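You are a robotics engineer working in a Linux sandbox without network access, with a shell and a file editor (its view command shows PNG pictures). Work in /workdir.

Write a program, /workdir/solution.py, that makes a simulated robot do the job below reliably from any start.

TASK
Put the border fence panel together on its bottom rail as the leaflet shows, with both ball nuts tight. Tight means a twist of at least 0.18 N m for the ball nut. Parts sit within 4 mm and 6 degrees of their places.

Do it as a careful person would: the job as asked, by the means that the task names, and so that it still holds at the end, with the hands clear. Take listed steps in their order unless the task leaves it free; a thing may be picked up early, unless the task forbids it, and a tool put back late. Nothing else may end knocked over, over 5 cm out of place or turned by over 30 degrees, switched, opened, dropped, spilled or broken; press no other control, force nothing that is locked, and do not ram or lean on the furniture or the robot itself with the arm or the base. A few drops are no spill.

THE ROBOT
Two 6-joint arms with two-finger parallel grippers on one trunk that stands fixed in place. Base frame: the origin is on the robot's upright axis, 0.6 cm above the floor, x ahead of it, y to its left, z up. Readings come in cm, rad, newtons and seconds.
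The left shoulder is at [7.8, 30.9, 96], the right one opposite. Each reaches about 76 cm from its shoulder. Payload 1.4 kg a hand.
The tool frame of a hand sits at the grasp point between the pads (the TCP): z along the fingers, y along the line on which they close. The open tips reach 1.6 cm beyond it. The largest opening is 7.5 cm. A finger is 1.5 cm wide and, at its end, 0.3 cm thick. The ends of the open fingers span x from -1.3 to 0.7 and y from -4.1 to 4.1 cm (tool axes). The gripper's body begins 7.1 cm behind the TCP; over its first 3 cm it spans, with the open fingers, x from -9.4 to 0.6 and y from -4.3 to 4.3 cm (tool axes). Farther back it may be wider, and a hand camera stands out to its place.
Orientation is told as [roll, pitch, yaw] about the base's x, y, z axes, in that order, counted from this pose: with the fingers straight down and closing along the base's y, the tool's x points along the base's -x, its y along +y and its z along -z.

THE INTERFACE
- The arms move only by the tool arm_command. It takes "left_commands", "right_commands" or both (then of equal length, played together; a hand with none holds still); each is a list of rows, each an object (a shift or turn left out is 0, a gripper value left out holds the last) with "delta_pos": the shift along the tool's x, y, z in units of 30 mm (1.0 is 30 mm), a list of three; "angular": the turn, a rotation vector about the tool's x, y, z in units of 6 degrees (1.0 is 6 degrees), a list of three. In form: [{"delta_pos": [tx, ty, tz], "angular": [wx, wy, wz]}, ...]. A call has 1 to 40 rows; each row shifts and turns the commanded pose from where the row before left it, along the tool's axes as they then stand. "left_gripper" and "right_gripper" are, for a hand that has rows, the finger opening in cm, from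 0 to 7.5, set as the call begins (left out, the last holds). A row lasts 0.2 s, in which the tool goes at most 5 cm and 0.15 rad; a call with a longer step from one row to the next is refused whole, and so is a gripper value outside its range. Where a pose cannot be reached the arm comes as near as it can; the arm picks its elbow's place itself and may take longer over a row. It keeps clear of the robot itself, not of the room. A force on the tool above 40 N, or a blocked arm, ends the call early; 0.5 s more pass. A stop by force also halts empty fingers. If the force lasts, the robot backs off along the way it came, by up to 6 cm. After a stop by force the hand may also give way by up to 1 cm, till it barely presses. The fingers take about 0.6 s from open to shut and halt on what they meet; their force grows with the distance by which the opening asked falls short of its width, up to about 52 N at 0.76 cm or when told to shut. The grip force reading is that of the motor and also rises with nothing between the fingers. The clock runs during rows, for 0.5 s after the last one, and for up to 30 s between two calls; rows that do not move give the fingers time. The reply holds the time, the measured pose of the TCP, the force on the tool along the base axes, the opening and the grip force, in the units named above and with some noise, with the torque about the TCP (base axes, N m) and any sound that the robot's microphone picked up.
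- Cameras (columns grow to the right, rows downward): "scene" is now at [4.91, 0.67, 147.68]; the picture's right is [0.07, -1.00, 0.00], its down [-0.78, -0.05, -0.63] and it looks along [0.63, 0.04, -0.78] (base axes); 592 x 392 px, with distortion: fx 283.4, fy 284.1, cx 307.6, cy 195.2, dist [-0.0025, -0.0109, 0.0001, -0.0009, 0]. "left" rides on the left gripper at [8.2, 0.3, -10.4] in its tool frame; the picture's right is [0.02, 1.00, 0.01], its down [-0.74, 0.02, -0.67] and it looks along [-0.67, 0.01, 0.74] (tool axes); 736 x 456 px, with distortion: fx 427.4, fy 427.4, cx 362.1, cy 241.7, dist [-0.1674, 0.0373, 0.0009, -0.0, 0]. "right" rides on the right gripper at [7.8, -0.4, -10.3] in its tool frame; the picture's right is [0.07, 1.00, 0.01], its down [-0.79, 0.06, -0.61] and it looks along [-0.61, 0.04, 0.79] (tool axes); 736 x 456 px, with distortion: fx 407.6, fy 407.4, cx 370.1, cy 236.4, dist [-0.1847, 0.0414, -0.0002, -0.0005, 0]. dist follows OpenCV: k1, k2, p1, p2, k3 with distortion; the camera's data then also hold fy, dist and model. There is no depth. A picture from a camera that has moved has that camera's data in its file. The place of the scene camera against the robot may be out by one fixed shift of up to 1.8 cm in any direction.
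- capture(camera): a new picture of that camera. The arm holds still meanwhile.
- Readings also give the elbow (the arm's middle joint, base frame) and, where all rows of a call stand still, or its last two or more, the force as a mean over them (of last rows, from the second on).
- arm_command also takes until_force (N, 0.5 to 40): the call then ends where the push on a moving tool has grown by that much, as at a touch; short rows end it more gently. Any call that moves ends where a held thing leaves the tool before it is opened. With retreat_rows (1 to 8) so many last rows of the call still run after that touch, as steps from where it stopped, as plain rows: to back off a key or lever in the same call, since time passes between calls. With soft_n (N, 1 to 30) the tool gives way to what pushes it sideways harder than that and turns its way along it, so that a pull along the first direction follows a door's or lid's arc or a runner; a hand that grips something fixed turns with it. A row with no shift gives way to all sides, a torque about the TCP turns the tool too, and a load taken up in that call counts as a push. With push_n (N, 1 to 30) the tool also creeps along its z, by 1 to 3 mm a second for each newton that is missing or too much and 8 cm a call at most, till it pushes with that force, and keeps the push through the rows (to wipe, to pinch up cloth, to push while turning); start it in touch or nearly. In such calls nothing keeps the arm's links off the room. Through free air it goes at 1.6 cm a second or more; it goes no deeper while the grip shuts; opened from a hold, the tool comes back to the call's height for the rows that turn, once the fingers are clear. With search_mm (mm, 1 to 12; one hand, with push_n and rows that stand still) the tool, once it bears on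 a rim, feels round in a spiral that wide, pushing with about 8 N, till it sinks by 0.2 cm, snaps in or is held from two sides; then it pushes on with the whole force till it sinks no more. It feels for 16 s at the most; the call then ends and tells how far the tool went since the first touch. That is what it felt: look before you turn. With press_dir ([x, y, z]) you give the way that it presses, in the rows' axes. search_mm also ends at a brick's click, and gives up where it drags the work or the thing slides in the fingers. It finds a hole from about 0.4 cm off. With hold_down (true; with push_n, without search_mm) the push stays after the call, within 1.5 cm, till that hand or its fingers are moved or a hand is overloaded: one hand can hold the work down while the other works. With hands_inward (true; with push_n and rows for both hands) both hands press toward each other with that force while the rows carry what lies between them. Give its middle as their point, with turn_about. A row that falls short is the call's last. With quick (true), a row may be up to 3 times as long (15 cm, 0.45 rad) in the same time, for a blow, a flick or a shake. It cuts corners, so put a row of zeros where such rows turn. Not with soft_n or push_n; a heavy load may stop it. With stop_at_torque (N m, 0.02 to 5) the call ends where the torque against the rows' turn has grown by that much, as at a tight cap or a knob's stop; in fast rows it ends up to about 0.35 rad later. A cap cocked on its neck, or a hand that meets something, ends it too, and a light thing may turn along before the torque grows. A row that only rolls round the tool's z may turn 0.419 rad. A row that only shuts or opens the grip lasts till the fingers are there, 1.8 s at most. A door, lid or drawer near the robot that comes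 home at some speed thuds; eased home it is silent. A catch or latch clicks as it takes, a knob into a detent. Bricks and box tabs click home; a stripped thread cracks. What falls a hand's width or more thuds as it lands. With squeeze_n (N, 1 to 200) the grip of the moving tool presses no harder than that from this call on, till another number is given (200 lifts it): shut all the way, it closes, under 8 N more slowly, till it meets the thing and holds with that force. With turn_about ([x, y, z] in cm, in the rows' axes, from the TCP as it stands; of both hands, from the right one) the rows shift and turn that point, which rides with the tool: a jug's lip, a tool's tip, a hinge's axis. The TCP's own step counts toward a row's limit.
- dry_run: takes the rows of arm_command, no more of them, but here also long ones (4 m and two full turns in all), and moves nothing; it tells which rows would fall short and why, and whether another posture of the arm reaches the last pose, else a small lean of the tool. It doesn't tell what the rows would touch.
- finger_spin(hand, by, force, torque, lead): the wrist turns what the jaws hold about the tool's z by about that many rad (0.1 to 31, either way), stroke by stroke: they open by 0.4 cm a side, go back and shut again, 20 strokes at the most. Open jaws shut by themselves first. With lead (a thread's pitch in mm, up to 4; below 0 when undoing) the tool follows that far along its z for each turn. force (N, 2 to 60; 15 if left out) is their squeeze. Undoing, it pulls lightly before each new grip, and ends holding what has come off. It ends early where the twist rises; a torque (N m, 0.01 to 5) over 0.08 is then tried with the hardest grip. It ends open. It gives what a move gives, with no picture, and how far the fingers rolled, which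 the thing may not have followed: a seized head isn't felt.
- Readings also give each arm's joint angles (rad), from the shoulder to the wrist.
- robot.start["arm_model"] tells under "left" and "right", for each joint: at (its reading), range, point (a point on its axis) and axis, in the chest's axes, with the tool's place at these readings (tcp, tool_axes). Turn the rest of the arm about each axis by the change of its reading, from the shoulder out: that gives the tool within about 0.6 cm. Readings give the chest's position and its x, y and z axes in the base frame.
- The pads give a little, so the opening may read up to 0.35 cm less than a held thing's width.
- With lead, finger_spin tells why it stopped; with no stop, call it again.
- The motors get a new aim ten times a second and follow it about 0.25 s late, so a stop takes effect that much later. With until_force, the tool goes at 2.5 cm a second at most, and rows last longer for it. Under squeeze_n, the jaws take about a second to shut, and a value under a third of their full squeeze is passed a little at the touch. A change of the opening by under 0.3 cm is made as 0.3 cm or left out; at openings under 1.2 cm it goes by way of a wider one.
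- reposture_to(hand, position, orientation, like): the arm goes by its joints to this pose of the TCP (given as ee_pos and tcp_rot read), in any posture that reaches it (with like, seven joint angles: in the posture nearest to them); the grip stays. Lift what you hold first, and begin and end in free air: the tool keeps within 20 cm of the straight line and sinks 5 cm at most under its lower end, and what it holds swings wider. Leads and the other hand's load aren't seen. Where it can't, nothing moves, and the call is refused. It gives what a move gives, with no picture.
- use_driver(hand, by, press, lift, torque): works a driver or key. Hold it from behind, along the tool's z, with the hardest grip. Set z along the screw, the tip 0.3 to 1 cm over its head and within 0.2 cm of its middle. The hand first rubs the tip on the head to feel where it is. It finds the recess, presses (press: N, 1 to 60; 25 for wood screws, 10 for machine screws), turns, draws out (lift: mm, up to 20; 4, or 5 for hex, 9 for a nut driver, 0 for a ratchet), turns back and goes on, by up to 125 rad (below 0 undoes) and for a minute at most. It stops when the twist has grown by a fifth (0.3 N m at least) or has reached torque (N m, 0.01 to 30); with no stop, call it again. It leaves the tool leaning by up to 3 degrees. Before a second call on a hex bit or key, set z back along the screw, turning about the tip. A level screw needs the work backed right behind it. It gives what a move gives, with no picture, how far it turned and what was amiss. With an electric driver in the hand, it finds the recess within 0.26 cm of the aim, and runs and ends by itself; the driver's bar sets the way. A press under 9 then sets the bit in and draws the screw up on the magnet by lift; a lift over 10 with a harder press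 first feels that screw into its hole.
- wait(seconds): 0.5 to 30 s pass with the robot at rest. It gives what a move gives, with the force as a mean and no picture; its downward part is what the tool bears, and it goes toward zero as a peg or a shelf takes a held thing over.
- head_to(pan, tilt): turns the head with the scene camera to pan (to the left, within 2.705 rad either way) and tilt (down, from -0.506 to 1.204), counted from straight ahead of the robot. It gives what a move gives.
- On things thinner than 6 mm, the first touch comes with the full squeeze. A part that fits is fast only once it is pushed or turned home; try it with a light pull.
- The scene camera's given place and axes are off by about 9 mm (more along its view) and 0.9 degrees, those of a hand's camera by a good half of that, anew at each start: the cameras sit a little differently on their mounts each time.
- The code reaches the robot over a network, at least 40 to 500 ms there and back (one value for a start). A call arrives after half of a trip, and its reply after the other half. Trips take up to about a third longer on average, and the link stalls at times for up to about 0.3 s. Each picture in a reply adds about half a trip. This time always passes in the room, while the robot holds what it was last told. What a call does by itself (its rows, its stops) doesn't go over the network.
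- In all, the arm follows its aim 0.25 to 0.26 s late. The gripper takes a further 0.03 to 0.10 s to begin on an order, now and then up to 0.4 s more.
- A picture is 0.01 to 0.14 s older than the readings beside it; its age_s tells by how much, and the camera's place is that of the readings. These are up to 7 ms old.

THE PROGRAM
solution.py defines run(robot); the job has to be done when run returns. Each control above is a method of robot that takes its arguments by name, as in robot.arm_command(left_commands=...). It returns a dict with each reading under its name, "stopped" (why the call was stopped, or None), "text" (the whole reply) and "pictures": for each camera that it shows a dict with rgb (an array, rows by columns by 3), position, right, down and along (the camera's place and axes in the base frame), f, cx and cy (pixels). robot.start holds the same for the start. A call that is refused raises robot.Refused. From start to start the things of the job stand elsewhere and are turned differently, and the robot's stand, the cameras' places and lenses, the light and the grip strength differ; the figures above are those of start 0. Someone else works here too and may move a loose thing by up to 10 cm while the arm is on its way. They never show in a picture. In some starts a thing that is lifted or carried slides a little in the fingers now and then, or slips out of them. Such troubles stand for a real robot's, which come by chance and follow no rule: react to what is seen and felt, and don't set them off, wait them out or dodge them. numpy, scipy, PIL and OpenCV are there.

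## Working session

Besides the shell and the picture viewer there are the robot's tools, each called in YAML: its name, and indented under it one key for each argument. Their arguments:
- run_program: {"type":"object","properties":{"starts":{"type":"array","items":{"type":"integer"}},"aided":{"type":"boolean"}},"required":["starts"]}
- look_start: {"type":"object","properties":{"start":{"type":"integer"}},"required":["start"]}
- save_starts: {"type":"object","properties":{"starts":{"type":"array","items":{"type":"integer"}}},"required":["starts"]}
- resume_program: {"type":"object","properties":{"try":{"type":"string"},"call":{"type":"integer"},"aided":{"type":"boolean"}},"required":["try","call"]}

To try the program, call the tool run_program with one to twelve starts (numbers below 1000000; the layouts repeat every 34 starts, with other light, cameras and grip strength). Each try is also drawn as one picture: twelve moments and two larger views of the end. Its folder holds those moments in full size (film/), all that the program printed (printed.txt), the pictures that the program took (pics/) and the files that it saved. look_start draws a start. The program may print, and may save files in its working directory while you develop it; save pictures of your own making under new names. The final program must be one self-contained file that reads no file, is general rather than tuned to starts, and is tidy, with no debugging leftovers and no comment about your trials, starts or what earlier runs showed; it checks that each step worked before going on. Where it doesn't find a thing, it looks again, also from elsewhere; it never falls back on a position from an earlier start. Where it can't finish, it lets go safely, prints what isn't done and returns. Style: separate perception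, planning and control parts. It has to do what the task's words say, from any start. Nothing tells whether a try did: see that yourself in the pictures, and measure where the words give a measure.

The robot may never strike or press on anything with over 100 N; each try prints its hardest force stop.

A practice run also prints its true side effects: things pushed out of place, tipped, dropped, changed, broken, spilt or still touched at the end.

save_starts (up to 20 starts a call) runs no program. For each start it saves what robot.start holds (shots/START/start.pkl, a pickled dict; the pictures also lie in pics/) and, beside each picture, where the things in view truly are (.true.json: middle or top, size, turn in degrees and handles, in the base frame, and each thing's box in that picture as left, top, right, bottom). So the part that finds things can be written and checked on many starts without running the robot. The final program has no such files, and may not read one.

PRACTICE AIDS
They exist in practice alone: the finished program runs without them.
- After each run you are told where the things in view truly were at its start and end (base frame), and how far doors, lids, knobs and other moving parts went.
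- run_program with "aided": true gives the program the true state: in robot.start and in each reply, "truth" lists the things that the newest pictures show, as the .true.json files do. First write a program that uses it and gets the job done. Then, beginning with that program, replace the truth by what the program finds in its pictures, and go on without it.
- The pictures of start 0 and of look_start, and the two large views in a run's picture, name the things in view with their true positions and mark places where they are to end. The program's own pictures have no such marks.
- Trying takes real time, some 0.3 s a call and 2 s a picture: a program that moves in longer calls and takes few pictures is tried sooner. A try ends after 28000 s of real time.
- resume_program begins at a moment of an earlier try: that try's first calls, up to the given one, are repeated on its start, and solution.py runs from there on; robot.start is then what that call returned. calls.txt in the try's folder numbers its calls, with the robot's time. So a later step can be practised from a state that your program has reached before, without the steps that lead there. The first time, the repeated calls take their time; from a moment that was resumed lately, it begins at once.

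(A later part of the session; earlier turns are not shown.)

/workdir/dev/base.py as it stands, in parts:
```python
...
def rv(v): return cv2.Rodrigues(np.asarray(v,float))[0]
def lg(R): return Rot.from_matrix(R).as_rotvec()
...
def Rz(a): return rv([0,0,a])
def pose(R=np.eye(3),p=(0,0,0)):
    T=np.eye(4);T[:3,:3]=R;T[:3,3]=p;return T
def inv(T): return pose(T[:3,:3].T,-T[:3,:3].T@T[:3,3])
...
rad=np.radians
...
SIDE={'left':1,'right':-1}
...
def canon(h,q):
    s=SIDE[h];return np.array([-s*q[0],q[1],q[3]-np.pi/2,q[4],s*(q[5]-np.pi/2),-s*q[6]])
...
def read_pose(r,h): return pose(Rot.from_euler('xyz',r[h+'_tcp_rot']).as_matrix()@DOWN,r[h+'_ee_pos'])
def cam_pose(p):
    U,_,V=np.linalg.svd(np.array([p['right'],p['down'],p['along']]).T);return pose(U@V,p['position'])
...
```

View /workdir/tmp/b.png

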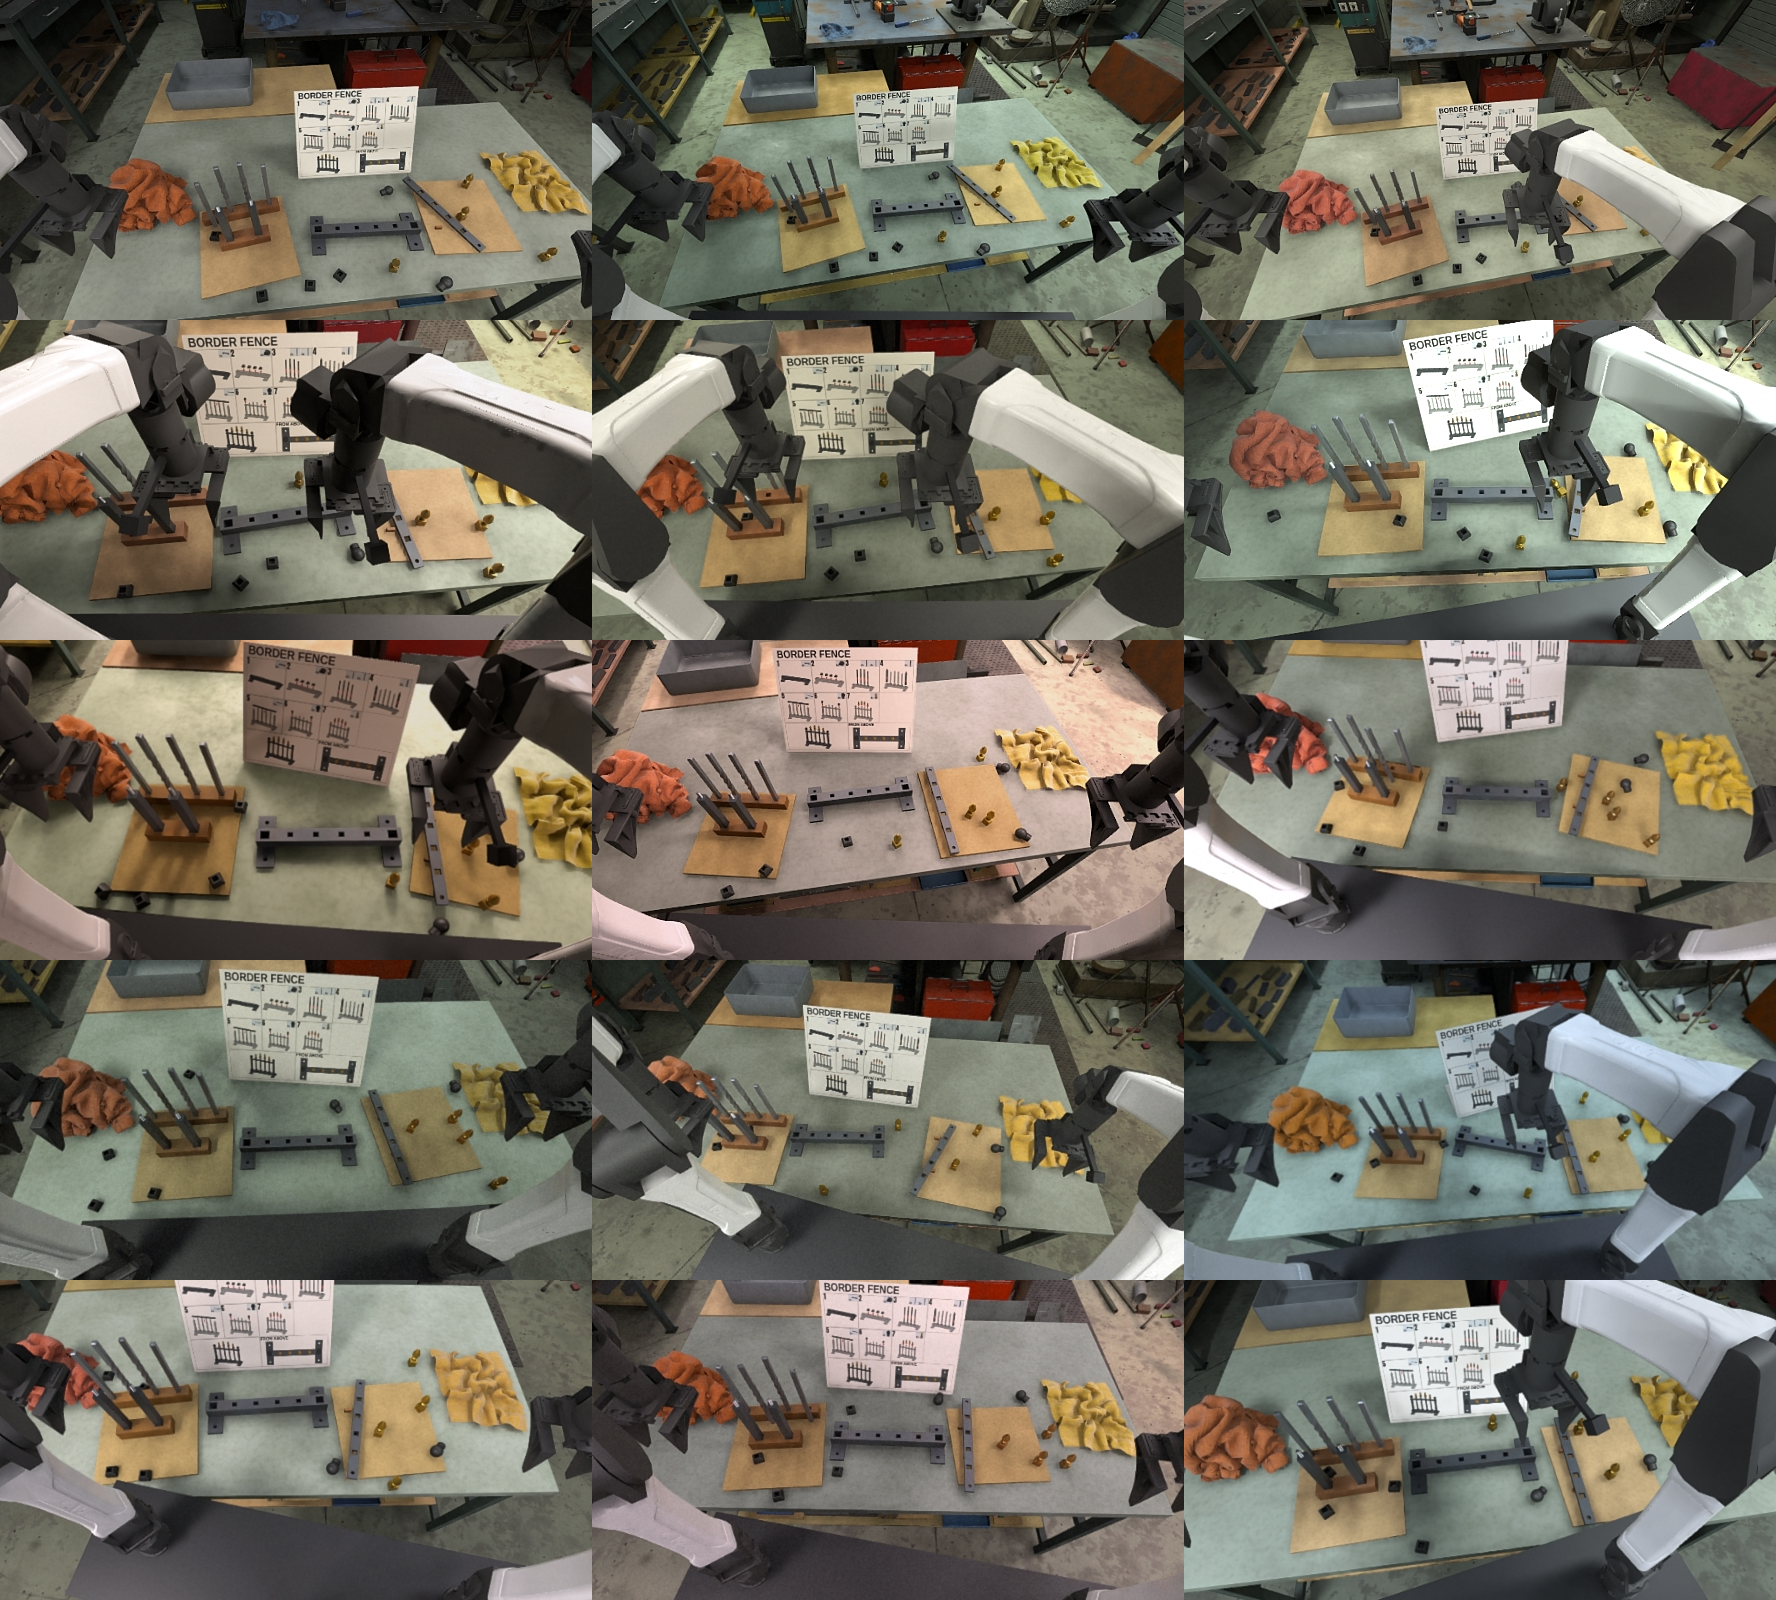

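```bash
cd /workdir/dev && cat > vis0.py <<'E'
from base import *
_maps={}
class View:
    def __init__(s,p):
        s.p=p;h,w=p['rgb'].shape[:2];s.f=p['f'];mx,my=(70,30) if abs(p['dist'][0])>.05 else (0,0)
        s.c=np.array([p['cx']+mx,p['cy']+my]);key=(p['f'],p['cx'])
        if key not in _maps:
            K=np.array([[p['f'],0,p['cx']],[0,p['fy'],p['cy']],[0,0,1]]);N=np.array([[s.f,0,s.c[0]],[0,s.f,s.c[1]],[0,0,1]])
            m=cv2.initUndistortRectifyMap(K,np.array(p['dist']),None,N,(w+2*mx,h+2*my),cv2.CV_32FC1)
            _maps[key]=m,(m[0]>2)&(m[0]<w-3)&(m[1]>2)&(m[1]<h-3)
        m,s.valid=_maps[key];s.valid=s.valid.copy()
        s.rgb=cv2.remap(p['rgb'],*m,cv2.INTER_CUBIC,borderMode=cv2.BORDER_REPLICATE);s.gray=s.rgb.astype(np.float32).mean(2)
        s.T=cam_pose(p);s.T0=s.T.copy()
    def proj(s,X,T=np.eye(4)):
        M=inv(s.T)@T;P=np.asarray(X)@M[:3,:3].T+M[:3,3];return s.f*P[...,:2]/np.maximum(P[...,2:],.5)+s.c
def at(m,u):
    i=np.round(u).astype(int);k=(i[...,0]>=0)&(i[...,0]<m.shape[1])&(i[...,1]>=0)&(i[...,1]<m.shape[0])
    return np.where(k,m[np.clip(i[...,1],0,m.shape[0]-1),np.clip(i[...,0],0,m.shape[1]-1)],0)
def ring(n):
    if n==4:return np.array([[1.,-1],[1,1],[-1,1],[-1,-1]])
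    a=np.arange(n)*2*np.pi/n;return np.c_[np.cos(a),np.sin(a)]
class Shape:
    def __init__(s): s.V=np.zeros((0,3));s.E=[];s.N=[];s.rim=[];s.hulls=[]
    def loft(s,levels,n=4,x=0,y=0):
        o=len(s.V);r=ring(n);P=np.array([np.c_[r*np.array(l[1:])+(x,y),np.full(n,l[0])] for l in levels])
        s.V=np.vstack([s.V,P.reshape(-1,3)]);Q=np.roll(P,-1,1)
        F=np.cross(Q[1:]-P[:-1],P[1:]-Q[:-1]);F/=np.linalg.norm(F,axis=2,keepdims=True)
        F=np.concatenate([np.tile([0,0,-1.],(1,n,1)),F,np.tile([0,0,1.],(1,n,1))])
        for k in range(len(P)):
            for i in range(n):
                s.E.append((o+k*n+i,o+k*n+(i+1)%n));s.N.append((F[k,i],F[k+1,i]));s.rim.append(False)
                if k: s.E.append((o+k*n+i,o+(k-1)*n+i));s.N.append((F[k,i],F[k,i-1]));s.rim.append(False)
            if k:s.hulls.append(slice(o+(k-1)*n,o+(k+1)*n))
        return s
    def hole(s,z,r,n=4,x=0,y=0,up=1):
        o=len(s.V);P=ring(n);s.V=np.vstack([s.V,np.c_[P*r+(x,y),np.full(n,z)]])
        for i in range(n):
            s.E.append((o+i,o+(i+1)%n));s.N.append(((0,0,up),(*(P[i]+P[(i+1)%n]),0)));s.rim.append(True)
        return s
    def done(s): s.E=np.array(s.E);s.N=np.array(s.N);s.rim=np.array(s.rim);return s
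    def mask(s,v,T,m=None):
        m=np.zeros(v.gray.shape,np.uint8) if m is None else m;U=np.round(np.clip(v.proj(s.V,T),-9000,9000)*16).astype(np.int32)
        for h in s.hulls: cv2.fillConvexPoly(m,cv2.convexHull(U[h]),1,8,4)
        return m
    def contour(s,v,T,step=4):
        M=inv(v.T)@T;c=inv(M)[:3,3];A=s.V[s.E[:,0]];fr=np.einsum('eij,ej->ei',s.N,c-A)>0
        e=np.flatnonzero(np.where(s.rim,fr[:,0],fr[:,0]^fr[:,1]));A=A[e];Bv=s.V[s.E[e,1]]
        L=np.minimum(np.linalg.norm(v.proj(A,T)-v.proj(Bv,T),axis=1),900)*np.where(s.rim[e],1.5,1);cum=np.r_[0,np.cumsum(L)];t=np.arange(step/2,cum[-1],step)
        k=np.searchsorted(cum,t)-1;fr=(t-cum[k])/L[k];fr=np.where(L[k]>8,(2+fr*(L[k]-4))/L[k],fr)
        e=e[k];A=A[k];Bv=Bv[k];X=A+(Bv-A)*fr[:,None]
        m=np.cross(Bv-A,A-c);o=np.where(s.rim[e,None],s.N[e,1],s.N[e].sum(1));m*=np.sign((m*o).sum(1))[:,None]
        n=(m@M[:3,:3].T)[:,:2];n/=np.linalg.norm(n,axis=1,keepdims=True)+1e-12;u=v.proj(X,T)
        k=(s.rim[e]|(at(s.mask(v,T),u+2.5*n)==0))&(at(v.valid,u)>0)
        return e[k],fr[k],X[k],u[k],n[k]
def search(img,u,n,rng,thr=1.0,pol=1):
    t=np.arange(-rng-1.5,rng+1.6,.5);tg=np.c_[-n[:,1],n[:,0]];I=0
    for a in(-1,0,1):
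        P=(u[:,None]+n[:,None]*t[:,None]+a*tg[:,None]).astype(np.float32);I=I+cv2.remap(img,P[...,0].copy(),P[...,1].copy(),cv2.INTER_CUBIC,borderMode=cv2.BORDER_REPLICATE)/3
    g=(I[:,4:]-I[:,:-4]+I[:,3:-1]-I[:,1:-3])/3;t=t[2:-2]
    g=g*pol if pol else abs(g)
    pk=(g[:,1:-1]>=g[:,2:])&(g[:,1:-1]>g[:,:-2]);sc=np.where(pk,np.sqrt(np.maximum(g[:,1:-1],0))*np.exp(-.5*(t[1:-1]/rng)**2),0)
    j=sc.argmax(1)+1;i=np.arange(len(u));a,b,c=g[i,j-1],g[i,j],g[i,j+1]
    d=t[j]+.25*(a-c)/np.minimum(a-2*b+c,-1e-6);good=(b>thr)&(sc.max(1)>0)
    return np.where(good,d,0),good,b
def shift_search(v,sh,T,R=60,img=None):
    g=np.log(cv2.GaussianBlur(v.gray if img is None else img,(0,0),2)+10);gx=cv2.Sobel(g,-1,1,0);gy=cv2.Sobel(g,-1,0,1);m=np.hypot(gx,gy)+.15;gx/=m;gy/=m
    e,fr,X,u,n=sh.contour(v,T,6);d=np.mgrid[-R:R+1:2,-R:R+1:2].reshape(2,-1).T
    P=u[None]+d[:,None];sc=(at(gx,P)*n[:,0]+at(gy,P)*n[:,1]);sc=(np.maximum(sc,0)**3).mean(1);b=d[sc.argmax()]
    a=np.r_[u.mean(0)-v.c,v.f];c=a+np.r_[b,0];a/=np.linalg.norm(a);c/=np.linalg.norm(c)
    return rv(np.cross(c,a)),sc.max()
def fit_cam(v,sh,T,rs=(12,8,8,5,5,3,2,2),img=None,pol=1):
    for r in rs:
        e,fr,X,u,n=sh.contour(v,T);d,k,_=search(v.gray if img is None else img,u,n,r,pol=pol)
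        M=inv(v.T)@T;P=X@M[:3,:3].T+M[:3,3];g=v.f/P[:,2:]*np.c_[n,-(n*P[:,:2]).sum(1)/P[:,2]];J=np.c_[g,np.cross(P,g)];x=np.zeros(6)
        for it in range(6):
            w=k/(1+((d-J@x)/(r/4))**2)**2 if it else k*1.;x=np.linalg.solve((J.T*w)@J+np.diag([1,1,1,400,400,400])*r,(J.T*w)@d)
        v.T=v.T@inv(pose(rv(x[3:]),x[:3]))
    res=d-J@x;return (k&(abs(res)<1)).mean(),np.median(abs(res[k])),len(u)
def draw(v,items,z=2,box=None,gam=.7):
    im=cv2.resize((255*(v.rgb[:,:,::-1]/255)**gam).astype(np.uint8),None,fx=z,fy=z,interpolation=cv2.INTER_CUBIC);us=[]
    for sh,T in items:
        u=sh.contour(v,T,3)[3];us.append(u)
        for p in u: cv2.circle(im,tuple(np.round(((p+.5)*z-.5)*16).astype(int)),12,(0,0,255),-1,cv2.LINE_AA,4)
    if box:
        u=np.vstack(us);c=(u.min(0)+u.max(0))/2*z;im=cv2.getRectSubPix(im,box,tuple(c))
    return im
def hand_mask(views):
    m=np.percentile([v.gray for v in views],92,axis=0)<75;h=m.shape[0];m[:int(h*.3)]=0;m[int(h*.8):]=1
    return cv2.dilate(cv2.morphologyEx(m.astype(np.uint8),cv2.MORPH_CLOSE,np.ones((9,9))),np.ones((13,13)))>0
def refine_dims(make,x,views,Ts,iters=6,img=lambda v:v.gray,pol=1,fixed=()):
    x=np.array(x,float);nx=len(x)
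    for it in range(iters):
        sh=make(x);dV=np.array([(make(x+np.eye(nx)[i]*1e-3).V-sh.V)/1e-3 for i in range(nx)]);H=np.eye(nx+1)*20;b=np.zeros(nx+1);r=5 if it<2 else 2.5
        for i in fixed:H[i,i]=1e12
        for v,T in zip(views,Ts):
            fit_cam(v,sh,T,(r,r),img(v),pol)
            e,fr,X,u,n=sh.contour(v,T,2);d,k,_=search(img(v),u,n,r,pol=pol)
            M=inv(v.T)@T;P=X@M[:3,:3].T+M[:3,3];g=v.f/P[:,2:]*np.c_[n,-(n*P[:,:2]).sum(1)/P[:,2]];J=np.c_[g,np.cross(P,g)]
            dX=dV[:,sh.E[e,0]]*(1-fr[:,None])+dV[:,sh.E[e,1]]*fr[:,None];K=np.c_[np.einsum('ipk,pk->pi',dX,g@M[:3,:3]),np.ones(len(d))]
            w=k/(1+(d/(r/3))**2)**2;A=np.linalg.inv((J.T*w)@J+np.eye(6)*1e-3);C=(K.T*w)@J
            H+=(K.T*w)@K-C@A@C.T;b+=(K.T*w)@d-C@A@((J.T*w)@d)
        dx=np.linalg.solve(H,b);x+=dx[:-1]
    print('dims',x,'bias px',dx[-1]);return x
def mkrail(x):
    L,W,H,fh,fl,fx0,fx1,p,pp,h1,h2,by,br=x
    s=Shape().loft([(0.0,L,W),(H,L,W)])
    for a in(-1,1):
        s.loft([(0,(fx1-fx0)/2,fl),(fh,(fx1-fx0)/2,fl)],x=a*(fx0+fx1)/2).hole(H,h2,x=a*pp).hole(H,h1,x=a*p/2).hole(H,h1,x=a*p*1.5)
    return s.done()
E
cat > a1.py <<'E'
from vis0 import *
d=pickle.load(open('../runs/006_start0/data.pkl','rb'))
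V=[View(p) for p in d['pics']]
for h in SIDE:
    vs=[v for v in V[:50] if v.p['cam']==h];m=hand_mask(vs)
    for v in vs:v.valid&=~m
x=[15.8,1.8,3.55,.5,6.4,12,15.6,5.55,13.85,.66,1.06,4.5,.4]
sh=mkrail(x);T=pose(Rz(rad(-84)),(50.9,-12.8,73.4))
idx=list(range(2,19))+[20,24,26]+list(range(29,43))
for i in idx:
    v=V[i];R,sc=shift_search(v,sh,T);v.T=v.T@pose(R);print(i,round(sc,2),np.array(fit_cam(v,sh,T)),end='; ')
x=refine_dims(mkrail,x,[V[i] for i in idx],[T]*len(idx),fixed=[0]);sh=mkrail(x)
out=[]
for i in idx:
    v=V[i];q=fit_cam(v,sh,T);h=v.p['cam'];Tr=read_pose(v.p['r'],h);Tt=v.T@inv(v.T0)@Tr
    print(i,np.array(q),(Tt-Tr)[:3,3],np.degrees(lg(Tr[:3,:3].T@Tt[:3,:3])))
    out.append((h,canon(h,v.p['r'][h+'_joint angles']),v.T0,v.T,v.p['cmd'],q,i))
pickle.dump(out,open('../tmp/cal.pkl','wb'))
cv2.imwrite('../tmp/a.png',np.vstack([np.hstack([draw(V[i],[(sh,T)],2,(950,450)) for i in r]) for r in((5,17),(32,36))]))
E
python3 a1.py
```

```text
2 0.36 [  0.463   0.728 432.   ]; 3 0.25 [  0.678   0.162 332.   ]; 4 0.29 [  0.675   0.372 351.   ]; 5 0.25 [  0.534   0.774 431.   ]; 6 0.34 [  0.482   0.808 390.   ]; 7 0.2 [  0.666   0.217 392.   ]; 8 0.25 [  0.52    0.815 479.   ]; 9 0.33 [  0.658   0.236 371.   ]; 10 0.3 [  0.499   0.661 449.   ]; 11 0.19 [  0.576   0.474 415.   ]; 12 0.25 [  0.585   0.472 366.   ]; 13 0.28 [  0.55    0.725 369.   ]; 14 0.34 [  0.494   0.821 320.   ]; 15 0.28 [  0.494   0.914 393.   ]; 16 0.28 [  0.517   0.676 344.   ]; 17 0.18 [  0.593   0.576 536.   ]; 18 0.34 [  0.55    0.541 351.   ]; 20 0.33 [  0.553   0.421 347.   ]; 24 0.37 [  0.527   0.601 338.   ]; 26 0.32 [  0.535   0.515 340.   ]; 29 0.42 [  0.558   0.425 308.   ]; 30 0.36 [  0.601   0.84  419.   ]; 31 0.33 [  0.521   0.77  340.   ]; 32 0.28 [  0.63    0.401 341.   ]; 33 0.31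 [  0.482   0.725 456.   ]; 34 0.34 [  0.653   0.693 472.   ]; 35 0.34 [  0.482   0.645 419.   ]; 36 0.32 [  0.614   0.36  453.   ]; 37 0.32 [  0.512   0.668 410.   ]; 38 0.36 [  0.713   0.25  356.   ]; 39 0.35 [  0.49    0.698 384.   ]; 40 0.34 [  0.521   0.619 386.   ]; 41 0.31 [  0.54    0.565 487.   ]; 42 0.41 [  0.56    0.462 300.   ]; dims [15.8    1.704  3.622  1.099  6.386 11.781 15.545  5.522 13.8    0.668  1.066  4.5    0.4  ] bias px -0.4119199726199271
2 [  0.7     0.654 433.   ] [-0.957  0.247 -0.21 ] [-0.637  0.025 -0.669]
3 [  0.724   0.234 333.   ] [-1.304 -0.134 -1.227] [ 1.092  0.825 -2.411]
4 [  0.678   0.383 354.   ] [-0.458 -0.577  2.101] [-3.316  4.553  0.441]
5 [  0.501   0.947 429.   ] [-0.769  0.159  0.043] [ 1.063  1.08  -1.268]
6 [  0.58    0.835 388.   ] [-1.364  0.108 -0.092] [-0.017  1.588 -1.044]
7 [  0.75    0.288 412.   ] [-0.617 -0.314 -0.916] [ 1.86   0.681 -2.543]
8 [  0.58    0.766 479.   ] [-0.581 -0.105  0.044] [-0.216  1.539 -1.747]
9 [  0.729   0.229 377.   ] [-0.977  0.083 -1.173] [ 0.048  1.717 -1.752]
10 [  0.621   0.485 448.   ] [-0.896  0.2    0.479] [-0.124  2.193 -0.814]
11 [  0.643   0.833 415.   ] [-0.4   -0.41  -0.282] [ 1.65  -0.126 -2.595]
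12 [  0.581   0.476 363.   ] [ 1.492 -0.156  1.409] [ 7.115  3.1   -3.694]
13 [  0.612   0.439 381.   ] [-0.736  0.306  2.722] [-2.588  7.766  1.716]
14 [  0.678   0.421 320.   ] [-0.832  0.155  0.16 ] [-1.765  0.852 -0.458]
15 [  0.555   0.897 389.   ] [-1.222  0.161 -0.176] [ 1.074  1.694 -1.505]
16 [  0.525   0.767 345.   ] [-0.608  0.421  0.295] [ 0.594  0.797 -1.289]
17 [  0.576   0.631 564.   ] [-0.492  0.53   0.66 ] [-0.119  2.049 -1.115]
18 [  0.724   0.513 351.   ] [-0.817  0.343  0.199] [ 0.166  1.404 -0.969]
20 [  0.716   0.533 348.   ] [-0.975  0.666  0.257] [ 0.198  1.068 -1.29 ]
24 [  0.722   0.614 338.   ] [-0.793  1.034 -0.115] [-0.456 -0.592 -0.934]
26 [  0.701   0.58  334.   ] [-0.922  0.859  0.001] [-0.749  0.549 -0.585]
29 [  0.658   0.476 304.   ] [-1.421 -0.389  0.48 ] [-1.582 -0.39  -0.05 ]
30 [  0.718   0.429 439.   ] [-1.27  -0.503 -0.373] [-0.244 -1.899  0.841]
31 [  0.632   0.547 337.   ] [-1.747  0.552  0.744] [-1.651  0.846  0.888]
32 [  0.6     0.523 350.   ] [-1.051  0.609  0.764] [-0.357  1.257  0.038]
33 [  0.527   0.92  455.   ] [-1.285 -0.452  0.258] [-1.348 -1.065  0.618]
34 [  0.725   0.445 499.   ] [-1.189 -0.503 -0.229] [-0.497 -1.967  0.988]
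35 [  0.461   1.043 414.   ] [-1.547 -0.529  0.489] [-1.849 -0.678  0.395]
36 [  0.678   0.493 463.   ] [-1.475 -0.495  0.112] [-1.397 -1.655  0.882]
37 [  0.619   0.474 409.   ] [-1.109 -0.085  0.284] [-0.895 -0.559  0.859]
38 [  0.755   0.24  379.   ] [-1.817 -0.95  -0.045] [-1.607 -0.869  0.451]
39 [  0.597   0.793 382.   ] [-1.427 -0.569  0.597] [-1.429 -0.125  0.349]
40 [  0.497   0.954 388.   ] [-1.402 -0.049 -0.006] [-1.45  -0.823  1.315]
41 [  0.536   0.909 485.   ] [-1.291 -0.386  0.374] [-1.02  -1.385  0.721]
42 [  0.752   0.511 310.   ] [-1.043 -0.608 -0.136] [-2.19  -1.239 -0.146]
```

View /workdir/tmp/a.png

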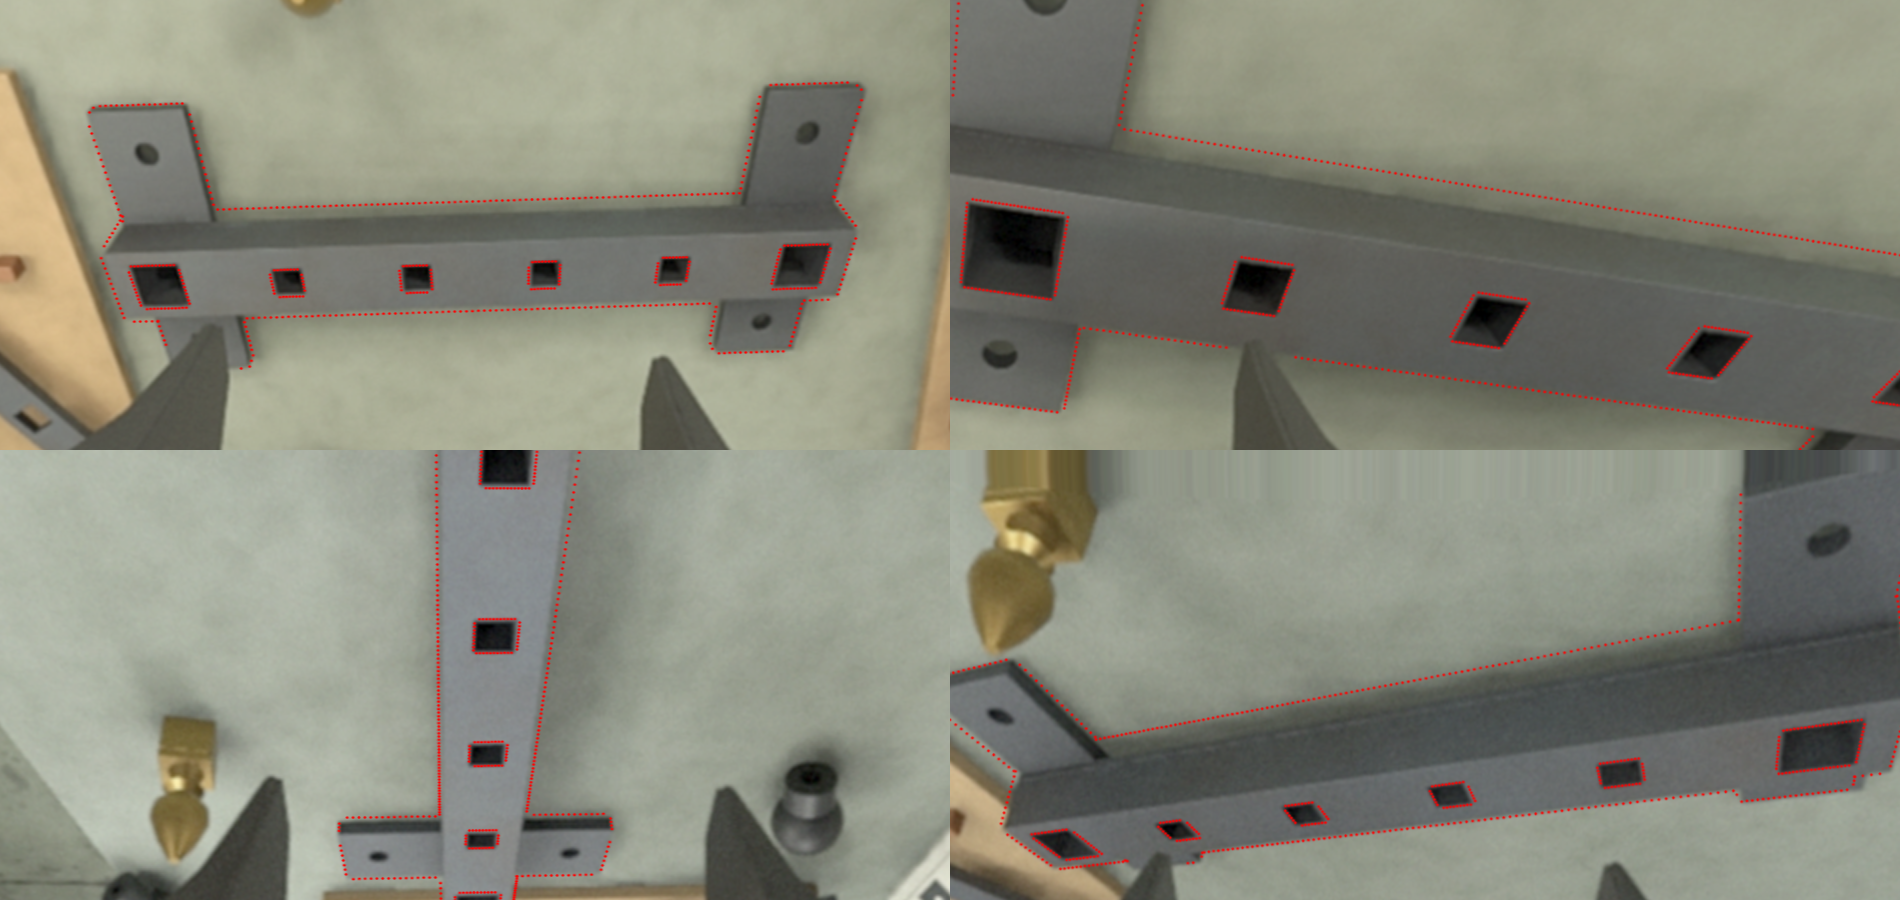

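```bash
cd /workdir/dev && sed -i 's/s=Shape().loft(\[(0.0,L,W),(H,L,W)\])/s=Shape().loft([(fh,L,W),(H,L,W)])/' vis0.py && sed -i 's/print(i,round(sc,2),np.array(fit_cam(v,sh,T)),end=.; .)/fit_cam(v,sh,T)/; s/x=\[15.8,1.8,3.55,.5,6.4,12,15.6/x=[15.8,1.8,3.55,.6,6.4,12,15.6/' a1.py && python3 a1.py
```

```text
dims [15.8    1.656  3.557  0.312  6.423 11.813 15.899  5.537 13.845  0.62   1.028  4.5    0.4  ] bias px -0.07784808236302615
2 [  0.788   0.249 419.   ] [-1.186  0.115  0.195] [-0.248  0.848  0.087]
3 [  0.814   0.104 333.   ] [-0.931 -0.069 -1.041] [ 0.725  1.82  -2.295]
4 [  0.833   0.251 353.   ] [-0.205 -0.298  0.977] [-3.915  3.215  0.357]
5 [  0.786   0.229 421.   ] [-1.51   0.026 -0.306] [ 0.841 -1.004 -1.327]
6 [  0.757   0.235 370.   ] [-1.669 -0.059 -0.578] [ 0.663  0.07  -1.56 ]
7 [  0.801   0.138 392.   ] [-0.478 -0.275 -0.848] [ 1.878  1.169 -2.586]
8 [  0.65    0.499 469.   ] [0.401 0.295 0.53 ] [-0.597  5.11  -1.078]
9 [  0.808   0.162 370.   ] [-0.912  0.151 -0.959] [-0.063  2.427 -1.583]
10 [  0.66    0.552 444.   ] [-0.178  0.115  0.601] [-1.646  4.051 -0.574]
11 [  0.776   0.203 397.   ] [-0.509 -0.189 -0.75 ] [ 1.406 -1.39  -2.089]
12 [  0.731   0.268 361.   ] [1.335 0.043 0.508] [ 6.629  1.002 -3.369]
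13 [  0.778   0.295 374.   ] [-0.476 -0.304  1.476] [-3.416  5.061  0.65 ]
14 [  0.806   0.351 319.   ] [0.218 0.028 1.845] [-4.963  4.23   1.259]
15 [  0.795   0.197 376.   ] [-1.512 -0.247 -0.698] [ 1.006 -0.042 -1.875]
16 [  0.735   0.273 340.   ] [-0.971  0.272 -0.025] [ 0.69  -0.915 -1.344]
17 [  0.621   0.446 556.   ] [-0.306  0.5    0.566] [-0.348  3.814 -1.251]
18 [  0.813   0.156 347.   ] [-0.929  0.299 -0.068] [ 0.176  0.717 -0.992]
20 [  0.829   0.18  345.   ] [-1.081  0.546 -0.145] [ 0.05   0.131 -1.419]
24 [  0.781   0.209 334.   ] [-0.855  0.82  -0.021] [-0.465 -0.519 -0.963]
26 [  0.769   0.206 334.   ] [-1.012  0.643  0.004] [-0.771  0.381 -0.642]
29 [  0.836   0.252 298.   ] [-1.791 -0.284 -0.095] [-2.378 -1.371  0.228]
30 [  0.769   0.208 415.   ] [-1.193 -0.491 -0.482] [-0.258 -1.89   0.832]
31 [  0.794   0.297 320.   ] [-1.66   0.301  0.026] [-2.395 -0.163  1.413]
32 [  0.703   0.243 343.   ] [-0.985  0.523  0.715] [-0.335  1.609  0.011]
33 [  0.753   0.264 441.   ] [-1.371 -0.25  -0.169] [-1.306 -2.341  1.128]
34 [  0.733   0.227 472.   ] [-1.129 -0.376 -0.216] [-0.287 -1.67   0.985]
35 [  0.763   0.311 418.   ] [-1.947 -0.089 -0.488] [-2.047 -3.699  1.933]
36 [  0.771   0.2   462.   ] [-1.297 -0.231 -0.114] [-0.778 -1.829  1.258]
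37 [  0.686   0.505 405.   ] [-0.197 -0.017  0.931] [ 1.567  2.633 -0.993]
38 [  0.824   0.192 358.   ] [-1.391 -0.376 -0.425] [-0.667 -1.347  1.066]
39 [  0.764   0.251 377.   ] [-2.043 -0.427 -0.316] [-2.634 -2.665  1.111]
40 [  0.786   0.262 370.   ] [-1.824 -0.098  0.339] [-2.487 -0.488  0.885]
41 [  0.751   0.259 477.   ] [-1.397 -0.209 -0.01 ] [-0.858 -2.471  1.255]
42 [  0.832   0.249 292.   ] [-1.227 -0.173  0.141] [-1.954 -1.038  0.016]
```

```bash
cd /workdir/dev && python3 - <<'E'
s=open('vis0.py').read()
s=s.replace("L,W,H,fh,fl,fx0,fx1,p,pp,h1,h2,by,br=x","L,W,H,fh,fl,fx0,fx1,p,pp,h1,h2,bz=x").replace("loft([(fh,L,W)","loft([(bz,L,W)")
s=s.replace("w=k/(1+((d-J@x)/(r/4))**2)**2 if it else k*1.","w=k/(1+((d-J@x)/(r/3))**2) if it else k*1.").replace("rs=(12,8,8,5,5,3,2,2)","rs=(16,16,12,12,8,8,8,5,5,5,3,3,2,2)")
s=s.replace("m=np.percentile([v.gray for v in views],92,axis=0)<75","m=np.percentile([v.gray for v in views],85,axis=0)<85")
open('vis0.py','w').write(s)
s=open('a1.py').read()
s=s.replace("x=[15.8,1.8,3.55,.6,6.4,12,15.6,5.55,13.85,.66,1.06,4.5,.4]","x=[15.8,1.68,3.55,.55,6.42,11.85,15.8,5.53,13.83,.62,1.03,.55]").replace("fixed=[0]","fixed=[0],iters=10")
open('a1.py','w').write(s)
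E
python3 a1.py | head -12
```

```text
dims [15.8    1.614  3.489  0.748  6.439 11.806 15.809  5.53  13.823  0.632  1.027 -0.107] bias px -0.3009544323045656
2 [  0.905   0.242 430.   ] [-0.823  0.162  0.085] [-1.121  1.216  0.316]
3 [  0.91    0.221 335.   ] [-0.794 -0.129 -0.836] [ 0.141  2.461 -2.36 ]
4 [  0.853   0.328 354.   ] [-0.003 -0.162  0.541] [-4.625  2.863  0.424]
5 [  0.934   0.384 426.   ] [-0.366  0.137  0.182] [ 1.16   2.11  -1.264]
6 [  0.93    0.275 385.   ] [-0.913  0.044 -0.124] [-0.887  2.337 -0.955]
7 [  0.894   0.313 414.   ] [-0.2   -0.255 -0.407] [ 1.822  2.662 -2.761]
8 [  0.932   0.352 469.   ] [-0.591  0.184  0.171] [ 0.313  2.177 -1.247]
9 [  0.874   0.237 373.   ] [-0.783  0.17  -0.697] [-0.298  3.305 -1.416]
10 [  0.93    0.324 441.   ] [-0.837  0.059  0.263] [-0.518  2.171 -0.996]
11 [  0.922   0.337 409.   ] [ 0.046 -0.167 -0.305] [ 2.844  0.431 -2.611]
12 [  0.733   0.359 363.   ] [ 1.284 -0.045  0.56 ] [ 6.429  1.416 -3.391]
```

View /workdir/tmp/a.png

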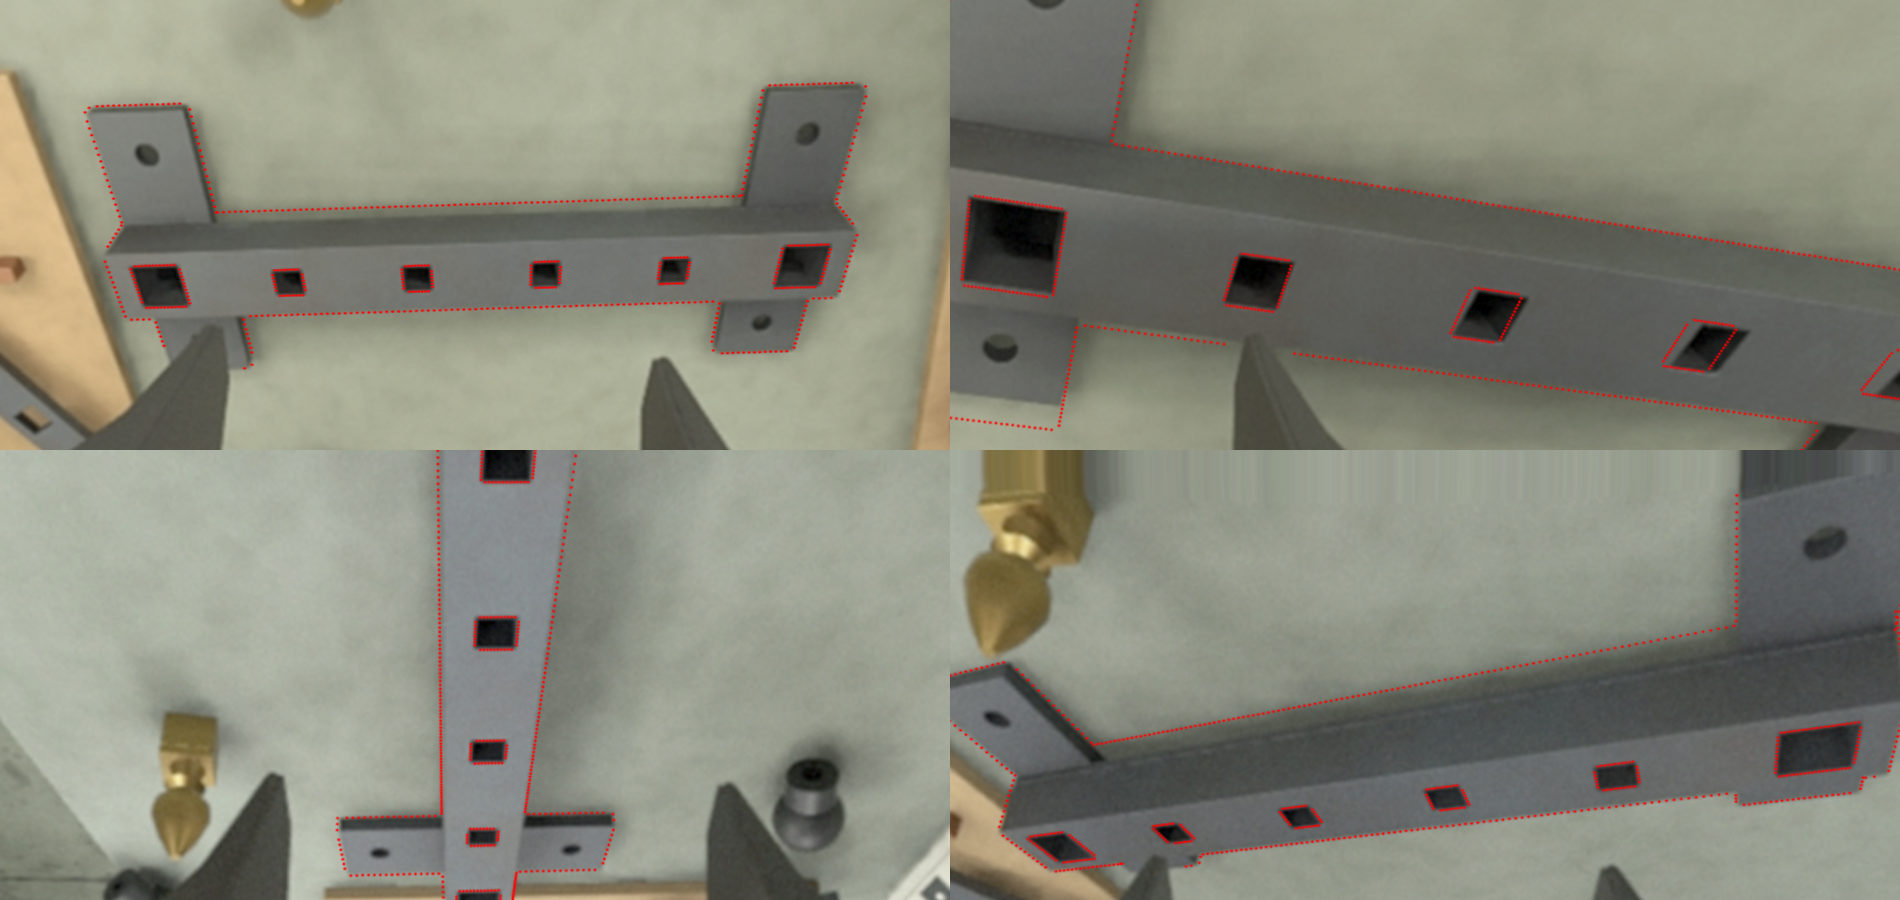

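```bash
cd /workdir/dev && cat > a1.py <<'E'
from vis0 import *
import sys
d=pickle.load(open('../runs/006_start0/data.pkl','rb'))
V=[View(p) for p in d['pics']]
for h in SIDE:
    vs=[v for v in V[:50] if v.p['cam']==h];m=hand_mask(vs)
    for v in vs:v.valid&=~m
def mkrail(x,low=False):
    L,W,H,fh,fl,fx0,fx1,p,pp,h1,h2,bz,bx,by,br=x
    s=Shape().loft([(bz,L,W),(H,L,W)])
    if not low: del s.E[:4],s.N[:4],s.rim[:4]
    for a in(-1,1):
        s.loft([(0,(fx1-fx0)/2,fl),(fh,(fx1-fx0)/2,fl)],x=a*(fx0+fx1)/2).hole(H,h2,x=a*pp).hole(H,h1,x=a*p/2).hole(H,h1,x=a*p*1.5)
    return s.done()
T=pose(Rz(rad(-84)),(50.9,-12.8,73.4))
idx=list(range(2,19))+[20,24,26]+list(range(29,43))
for gam in (2.2,1.):
  x=[15.8,1.6,3.55,.6,6.42,11.85,15.8,5.53,13.83,.63,1.03,.6,13.83,4.5,.4];sh=mkrail(x)
  for i in idx:
    v=V[i];v.T=v.T0.copy();v.lin=(v.gray/100)**gam*100;R,sc=shift_search(v,sh,T);v.T=v.T@pose(R);fit_cam(v,sh,T)
  x=refine_dims(mkrail,x,[V[i] for i in idx],[T]*len(idx),fixed=[8],img=lambda v:v.lin);sh=mkrail(x)
out=[]
for i in idx:
    v=V[i];q=fit_cam(v,sh,T,(3,2,2));h=v.p['cam'];Tr=read_pose(v.p['r'],h);Tt=v.T@inv(v.T0)@Tr
    print(i,np.array(q[:2]),(Tt-Tr)[:3,3].round(2),np.degrees(lg(Tr[:3,:3].T@Tt[:3,:3])).round(1))
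    out.append((h,canon(h,v.p['r'][h+'_joint angles']),v.T0,v.T,v.p['cmd'],q,i))
pickle.dump(out,open('../tmp/cal.pkl','wb'));sh=mkrail(x,True)
cv2.imwrite('../tmp/a.png',np.vstack([np.hstack([draw(V[i],[(sh,T)],2,(950,400)) for i in r]) for r in((5,17),(32,36))]))
E
python3 a1.py
```

```text
dims [15.799  1.592  3.517  0.76   6.418 11.844 15.808  5.532 13.83   0.639  1.033  0.6   13.83   4.5    0.4  ] bias px -0.015471630569630445
dims [15.808  1.604  3.49   0.731  6.439 11.813 15.823  5.531 13.83   0.631  1.027  0.6   13.83   4.5    0.4  ] bias px -0.2944285912025204
2 [0.969 0.204] [-0.83  0.16  0.12] [-1.1  1.3  0.4]
3 [1.    0.185] [-0.76 -0.16 -0.82] [ 0.1  2.5 -2.4]
4 [0.942 0.313] [-0.71 -0.27  0.17] [-1.8  1.2 -0.5]
5 [0.97  0.313] [-0.26  0.14  0.24] [ 1.2  2.4 -1.2]
6 [0.99  0.253] [-0.9   0.07 -0.06] [-0.9  2.5 -0.9]
7 [0.948 0.25 ] [-0.21 -0.24 -0.42] [ 1.8  2.6 -2.7]
8 [0.977 0.307] [-0.49  0.23  0.23] [ 0.3  2.6 -1.2]
9 [0.974 0.176] [-0.77  0.14 -0.71] [-0.4  3.3 -1.4]
10 [0.986 0.267] [-0.82  0.08  0.3 ] [-0.5  2.3 -0.9]
11 [0.979 0.294] [ 0.07 -0.17 -0.28] [ 2.9  0.5 -2.6]
12 [0.827 0.308] [ 0.33 -0.07  0.06] [ 3.  -0.5 -2.4]
13 [0.986 0.231] [-0.82 -0.22  0.15] [-1.7  1.9 -0.5]
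14 [0.992 0.254] [-0.84  0.06  0.04] [-2.   0.9 -0.5]
15 [0.991 0.291] [-0.71 -0.06 -0.09] [ 0.1  2.6 -1.7]
16 [0.996 0.297] [-0.32  0.37  0.47] [ 0.5  2.  -1.3]
17 [0.978 0.288] [-0.46  0.5   0.48] [-0.2  2.5 -1.2]
18 [0.993 0.197] [-0.46  0.31  0.34] [-0.1  2.7 -1.1]
20 [0.99  0.215] [-0.61  0.58  0.31] [-0.2  2.2 -1.4]
24 [0.993 0.191] [-0.43  0.93  0.26] [-0.6  1.  -1. ]
26 [0.989 0.2  ] [-0.55  0.73  0.4 ] [-0.9  2.2 -0.7]
29 [0.98  0.239] [-1.03 -0.21  0.4 ] [-0.8 -0.   0.1]
30 [0.947 0.301] [-0.9  -0.41 -0.03] [-0.1 -0.4  0.8]
31 [0.936 0.311] [-1.11  0.32  0.17] [-0.4  0.5  0.6]
32 [0.759 0.372] [-0.95  0.48  0.37] [-0.2  1.   0.1]
33 [0.973 0.34 ] [-0.89 -0.24  0.22] [-0.4 -0.2  0.7]
34 [0.925 0.29 ] [-0.91 -0.34  0.09] [-0.1 -0.3  0.8]
35 [0.947 0.353] [-1.08 -0.27  0.35] [-0.7 -0.1  0.4]
36 [0.958 0.319] [-1.   -0.24  0.22] [-0.4 -0.2  0.7]
37 [0.937 0.269] [-1.05 -0.06  0.43] [-0.5  0.3  0.4]
38 [0.974 0.227] [-1.16 -0.39 -0.07] [-0.1 -0.1  0.8]
39 [0.92  0.324] [-1.09 -0.26  0.15] [-0.5 -0.4  0.6]
40 [0.962 0.277] [-1.13  0.06  0.4 ] [-0.7  0.5  0.4]
41 [0.953 0.325] [-0.88 -0.21  0.38] [-0.3 -0.3  0.6]
42 [0.971 0.224] [-0.81 -0.2   0.41] [-0.9 -0.1 -0.1]
```

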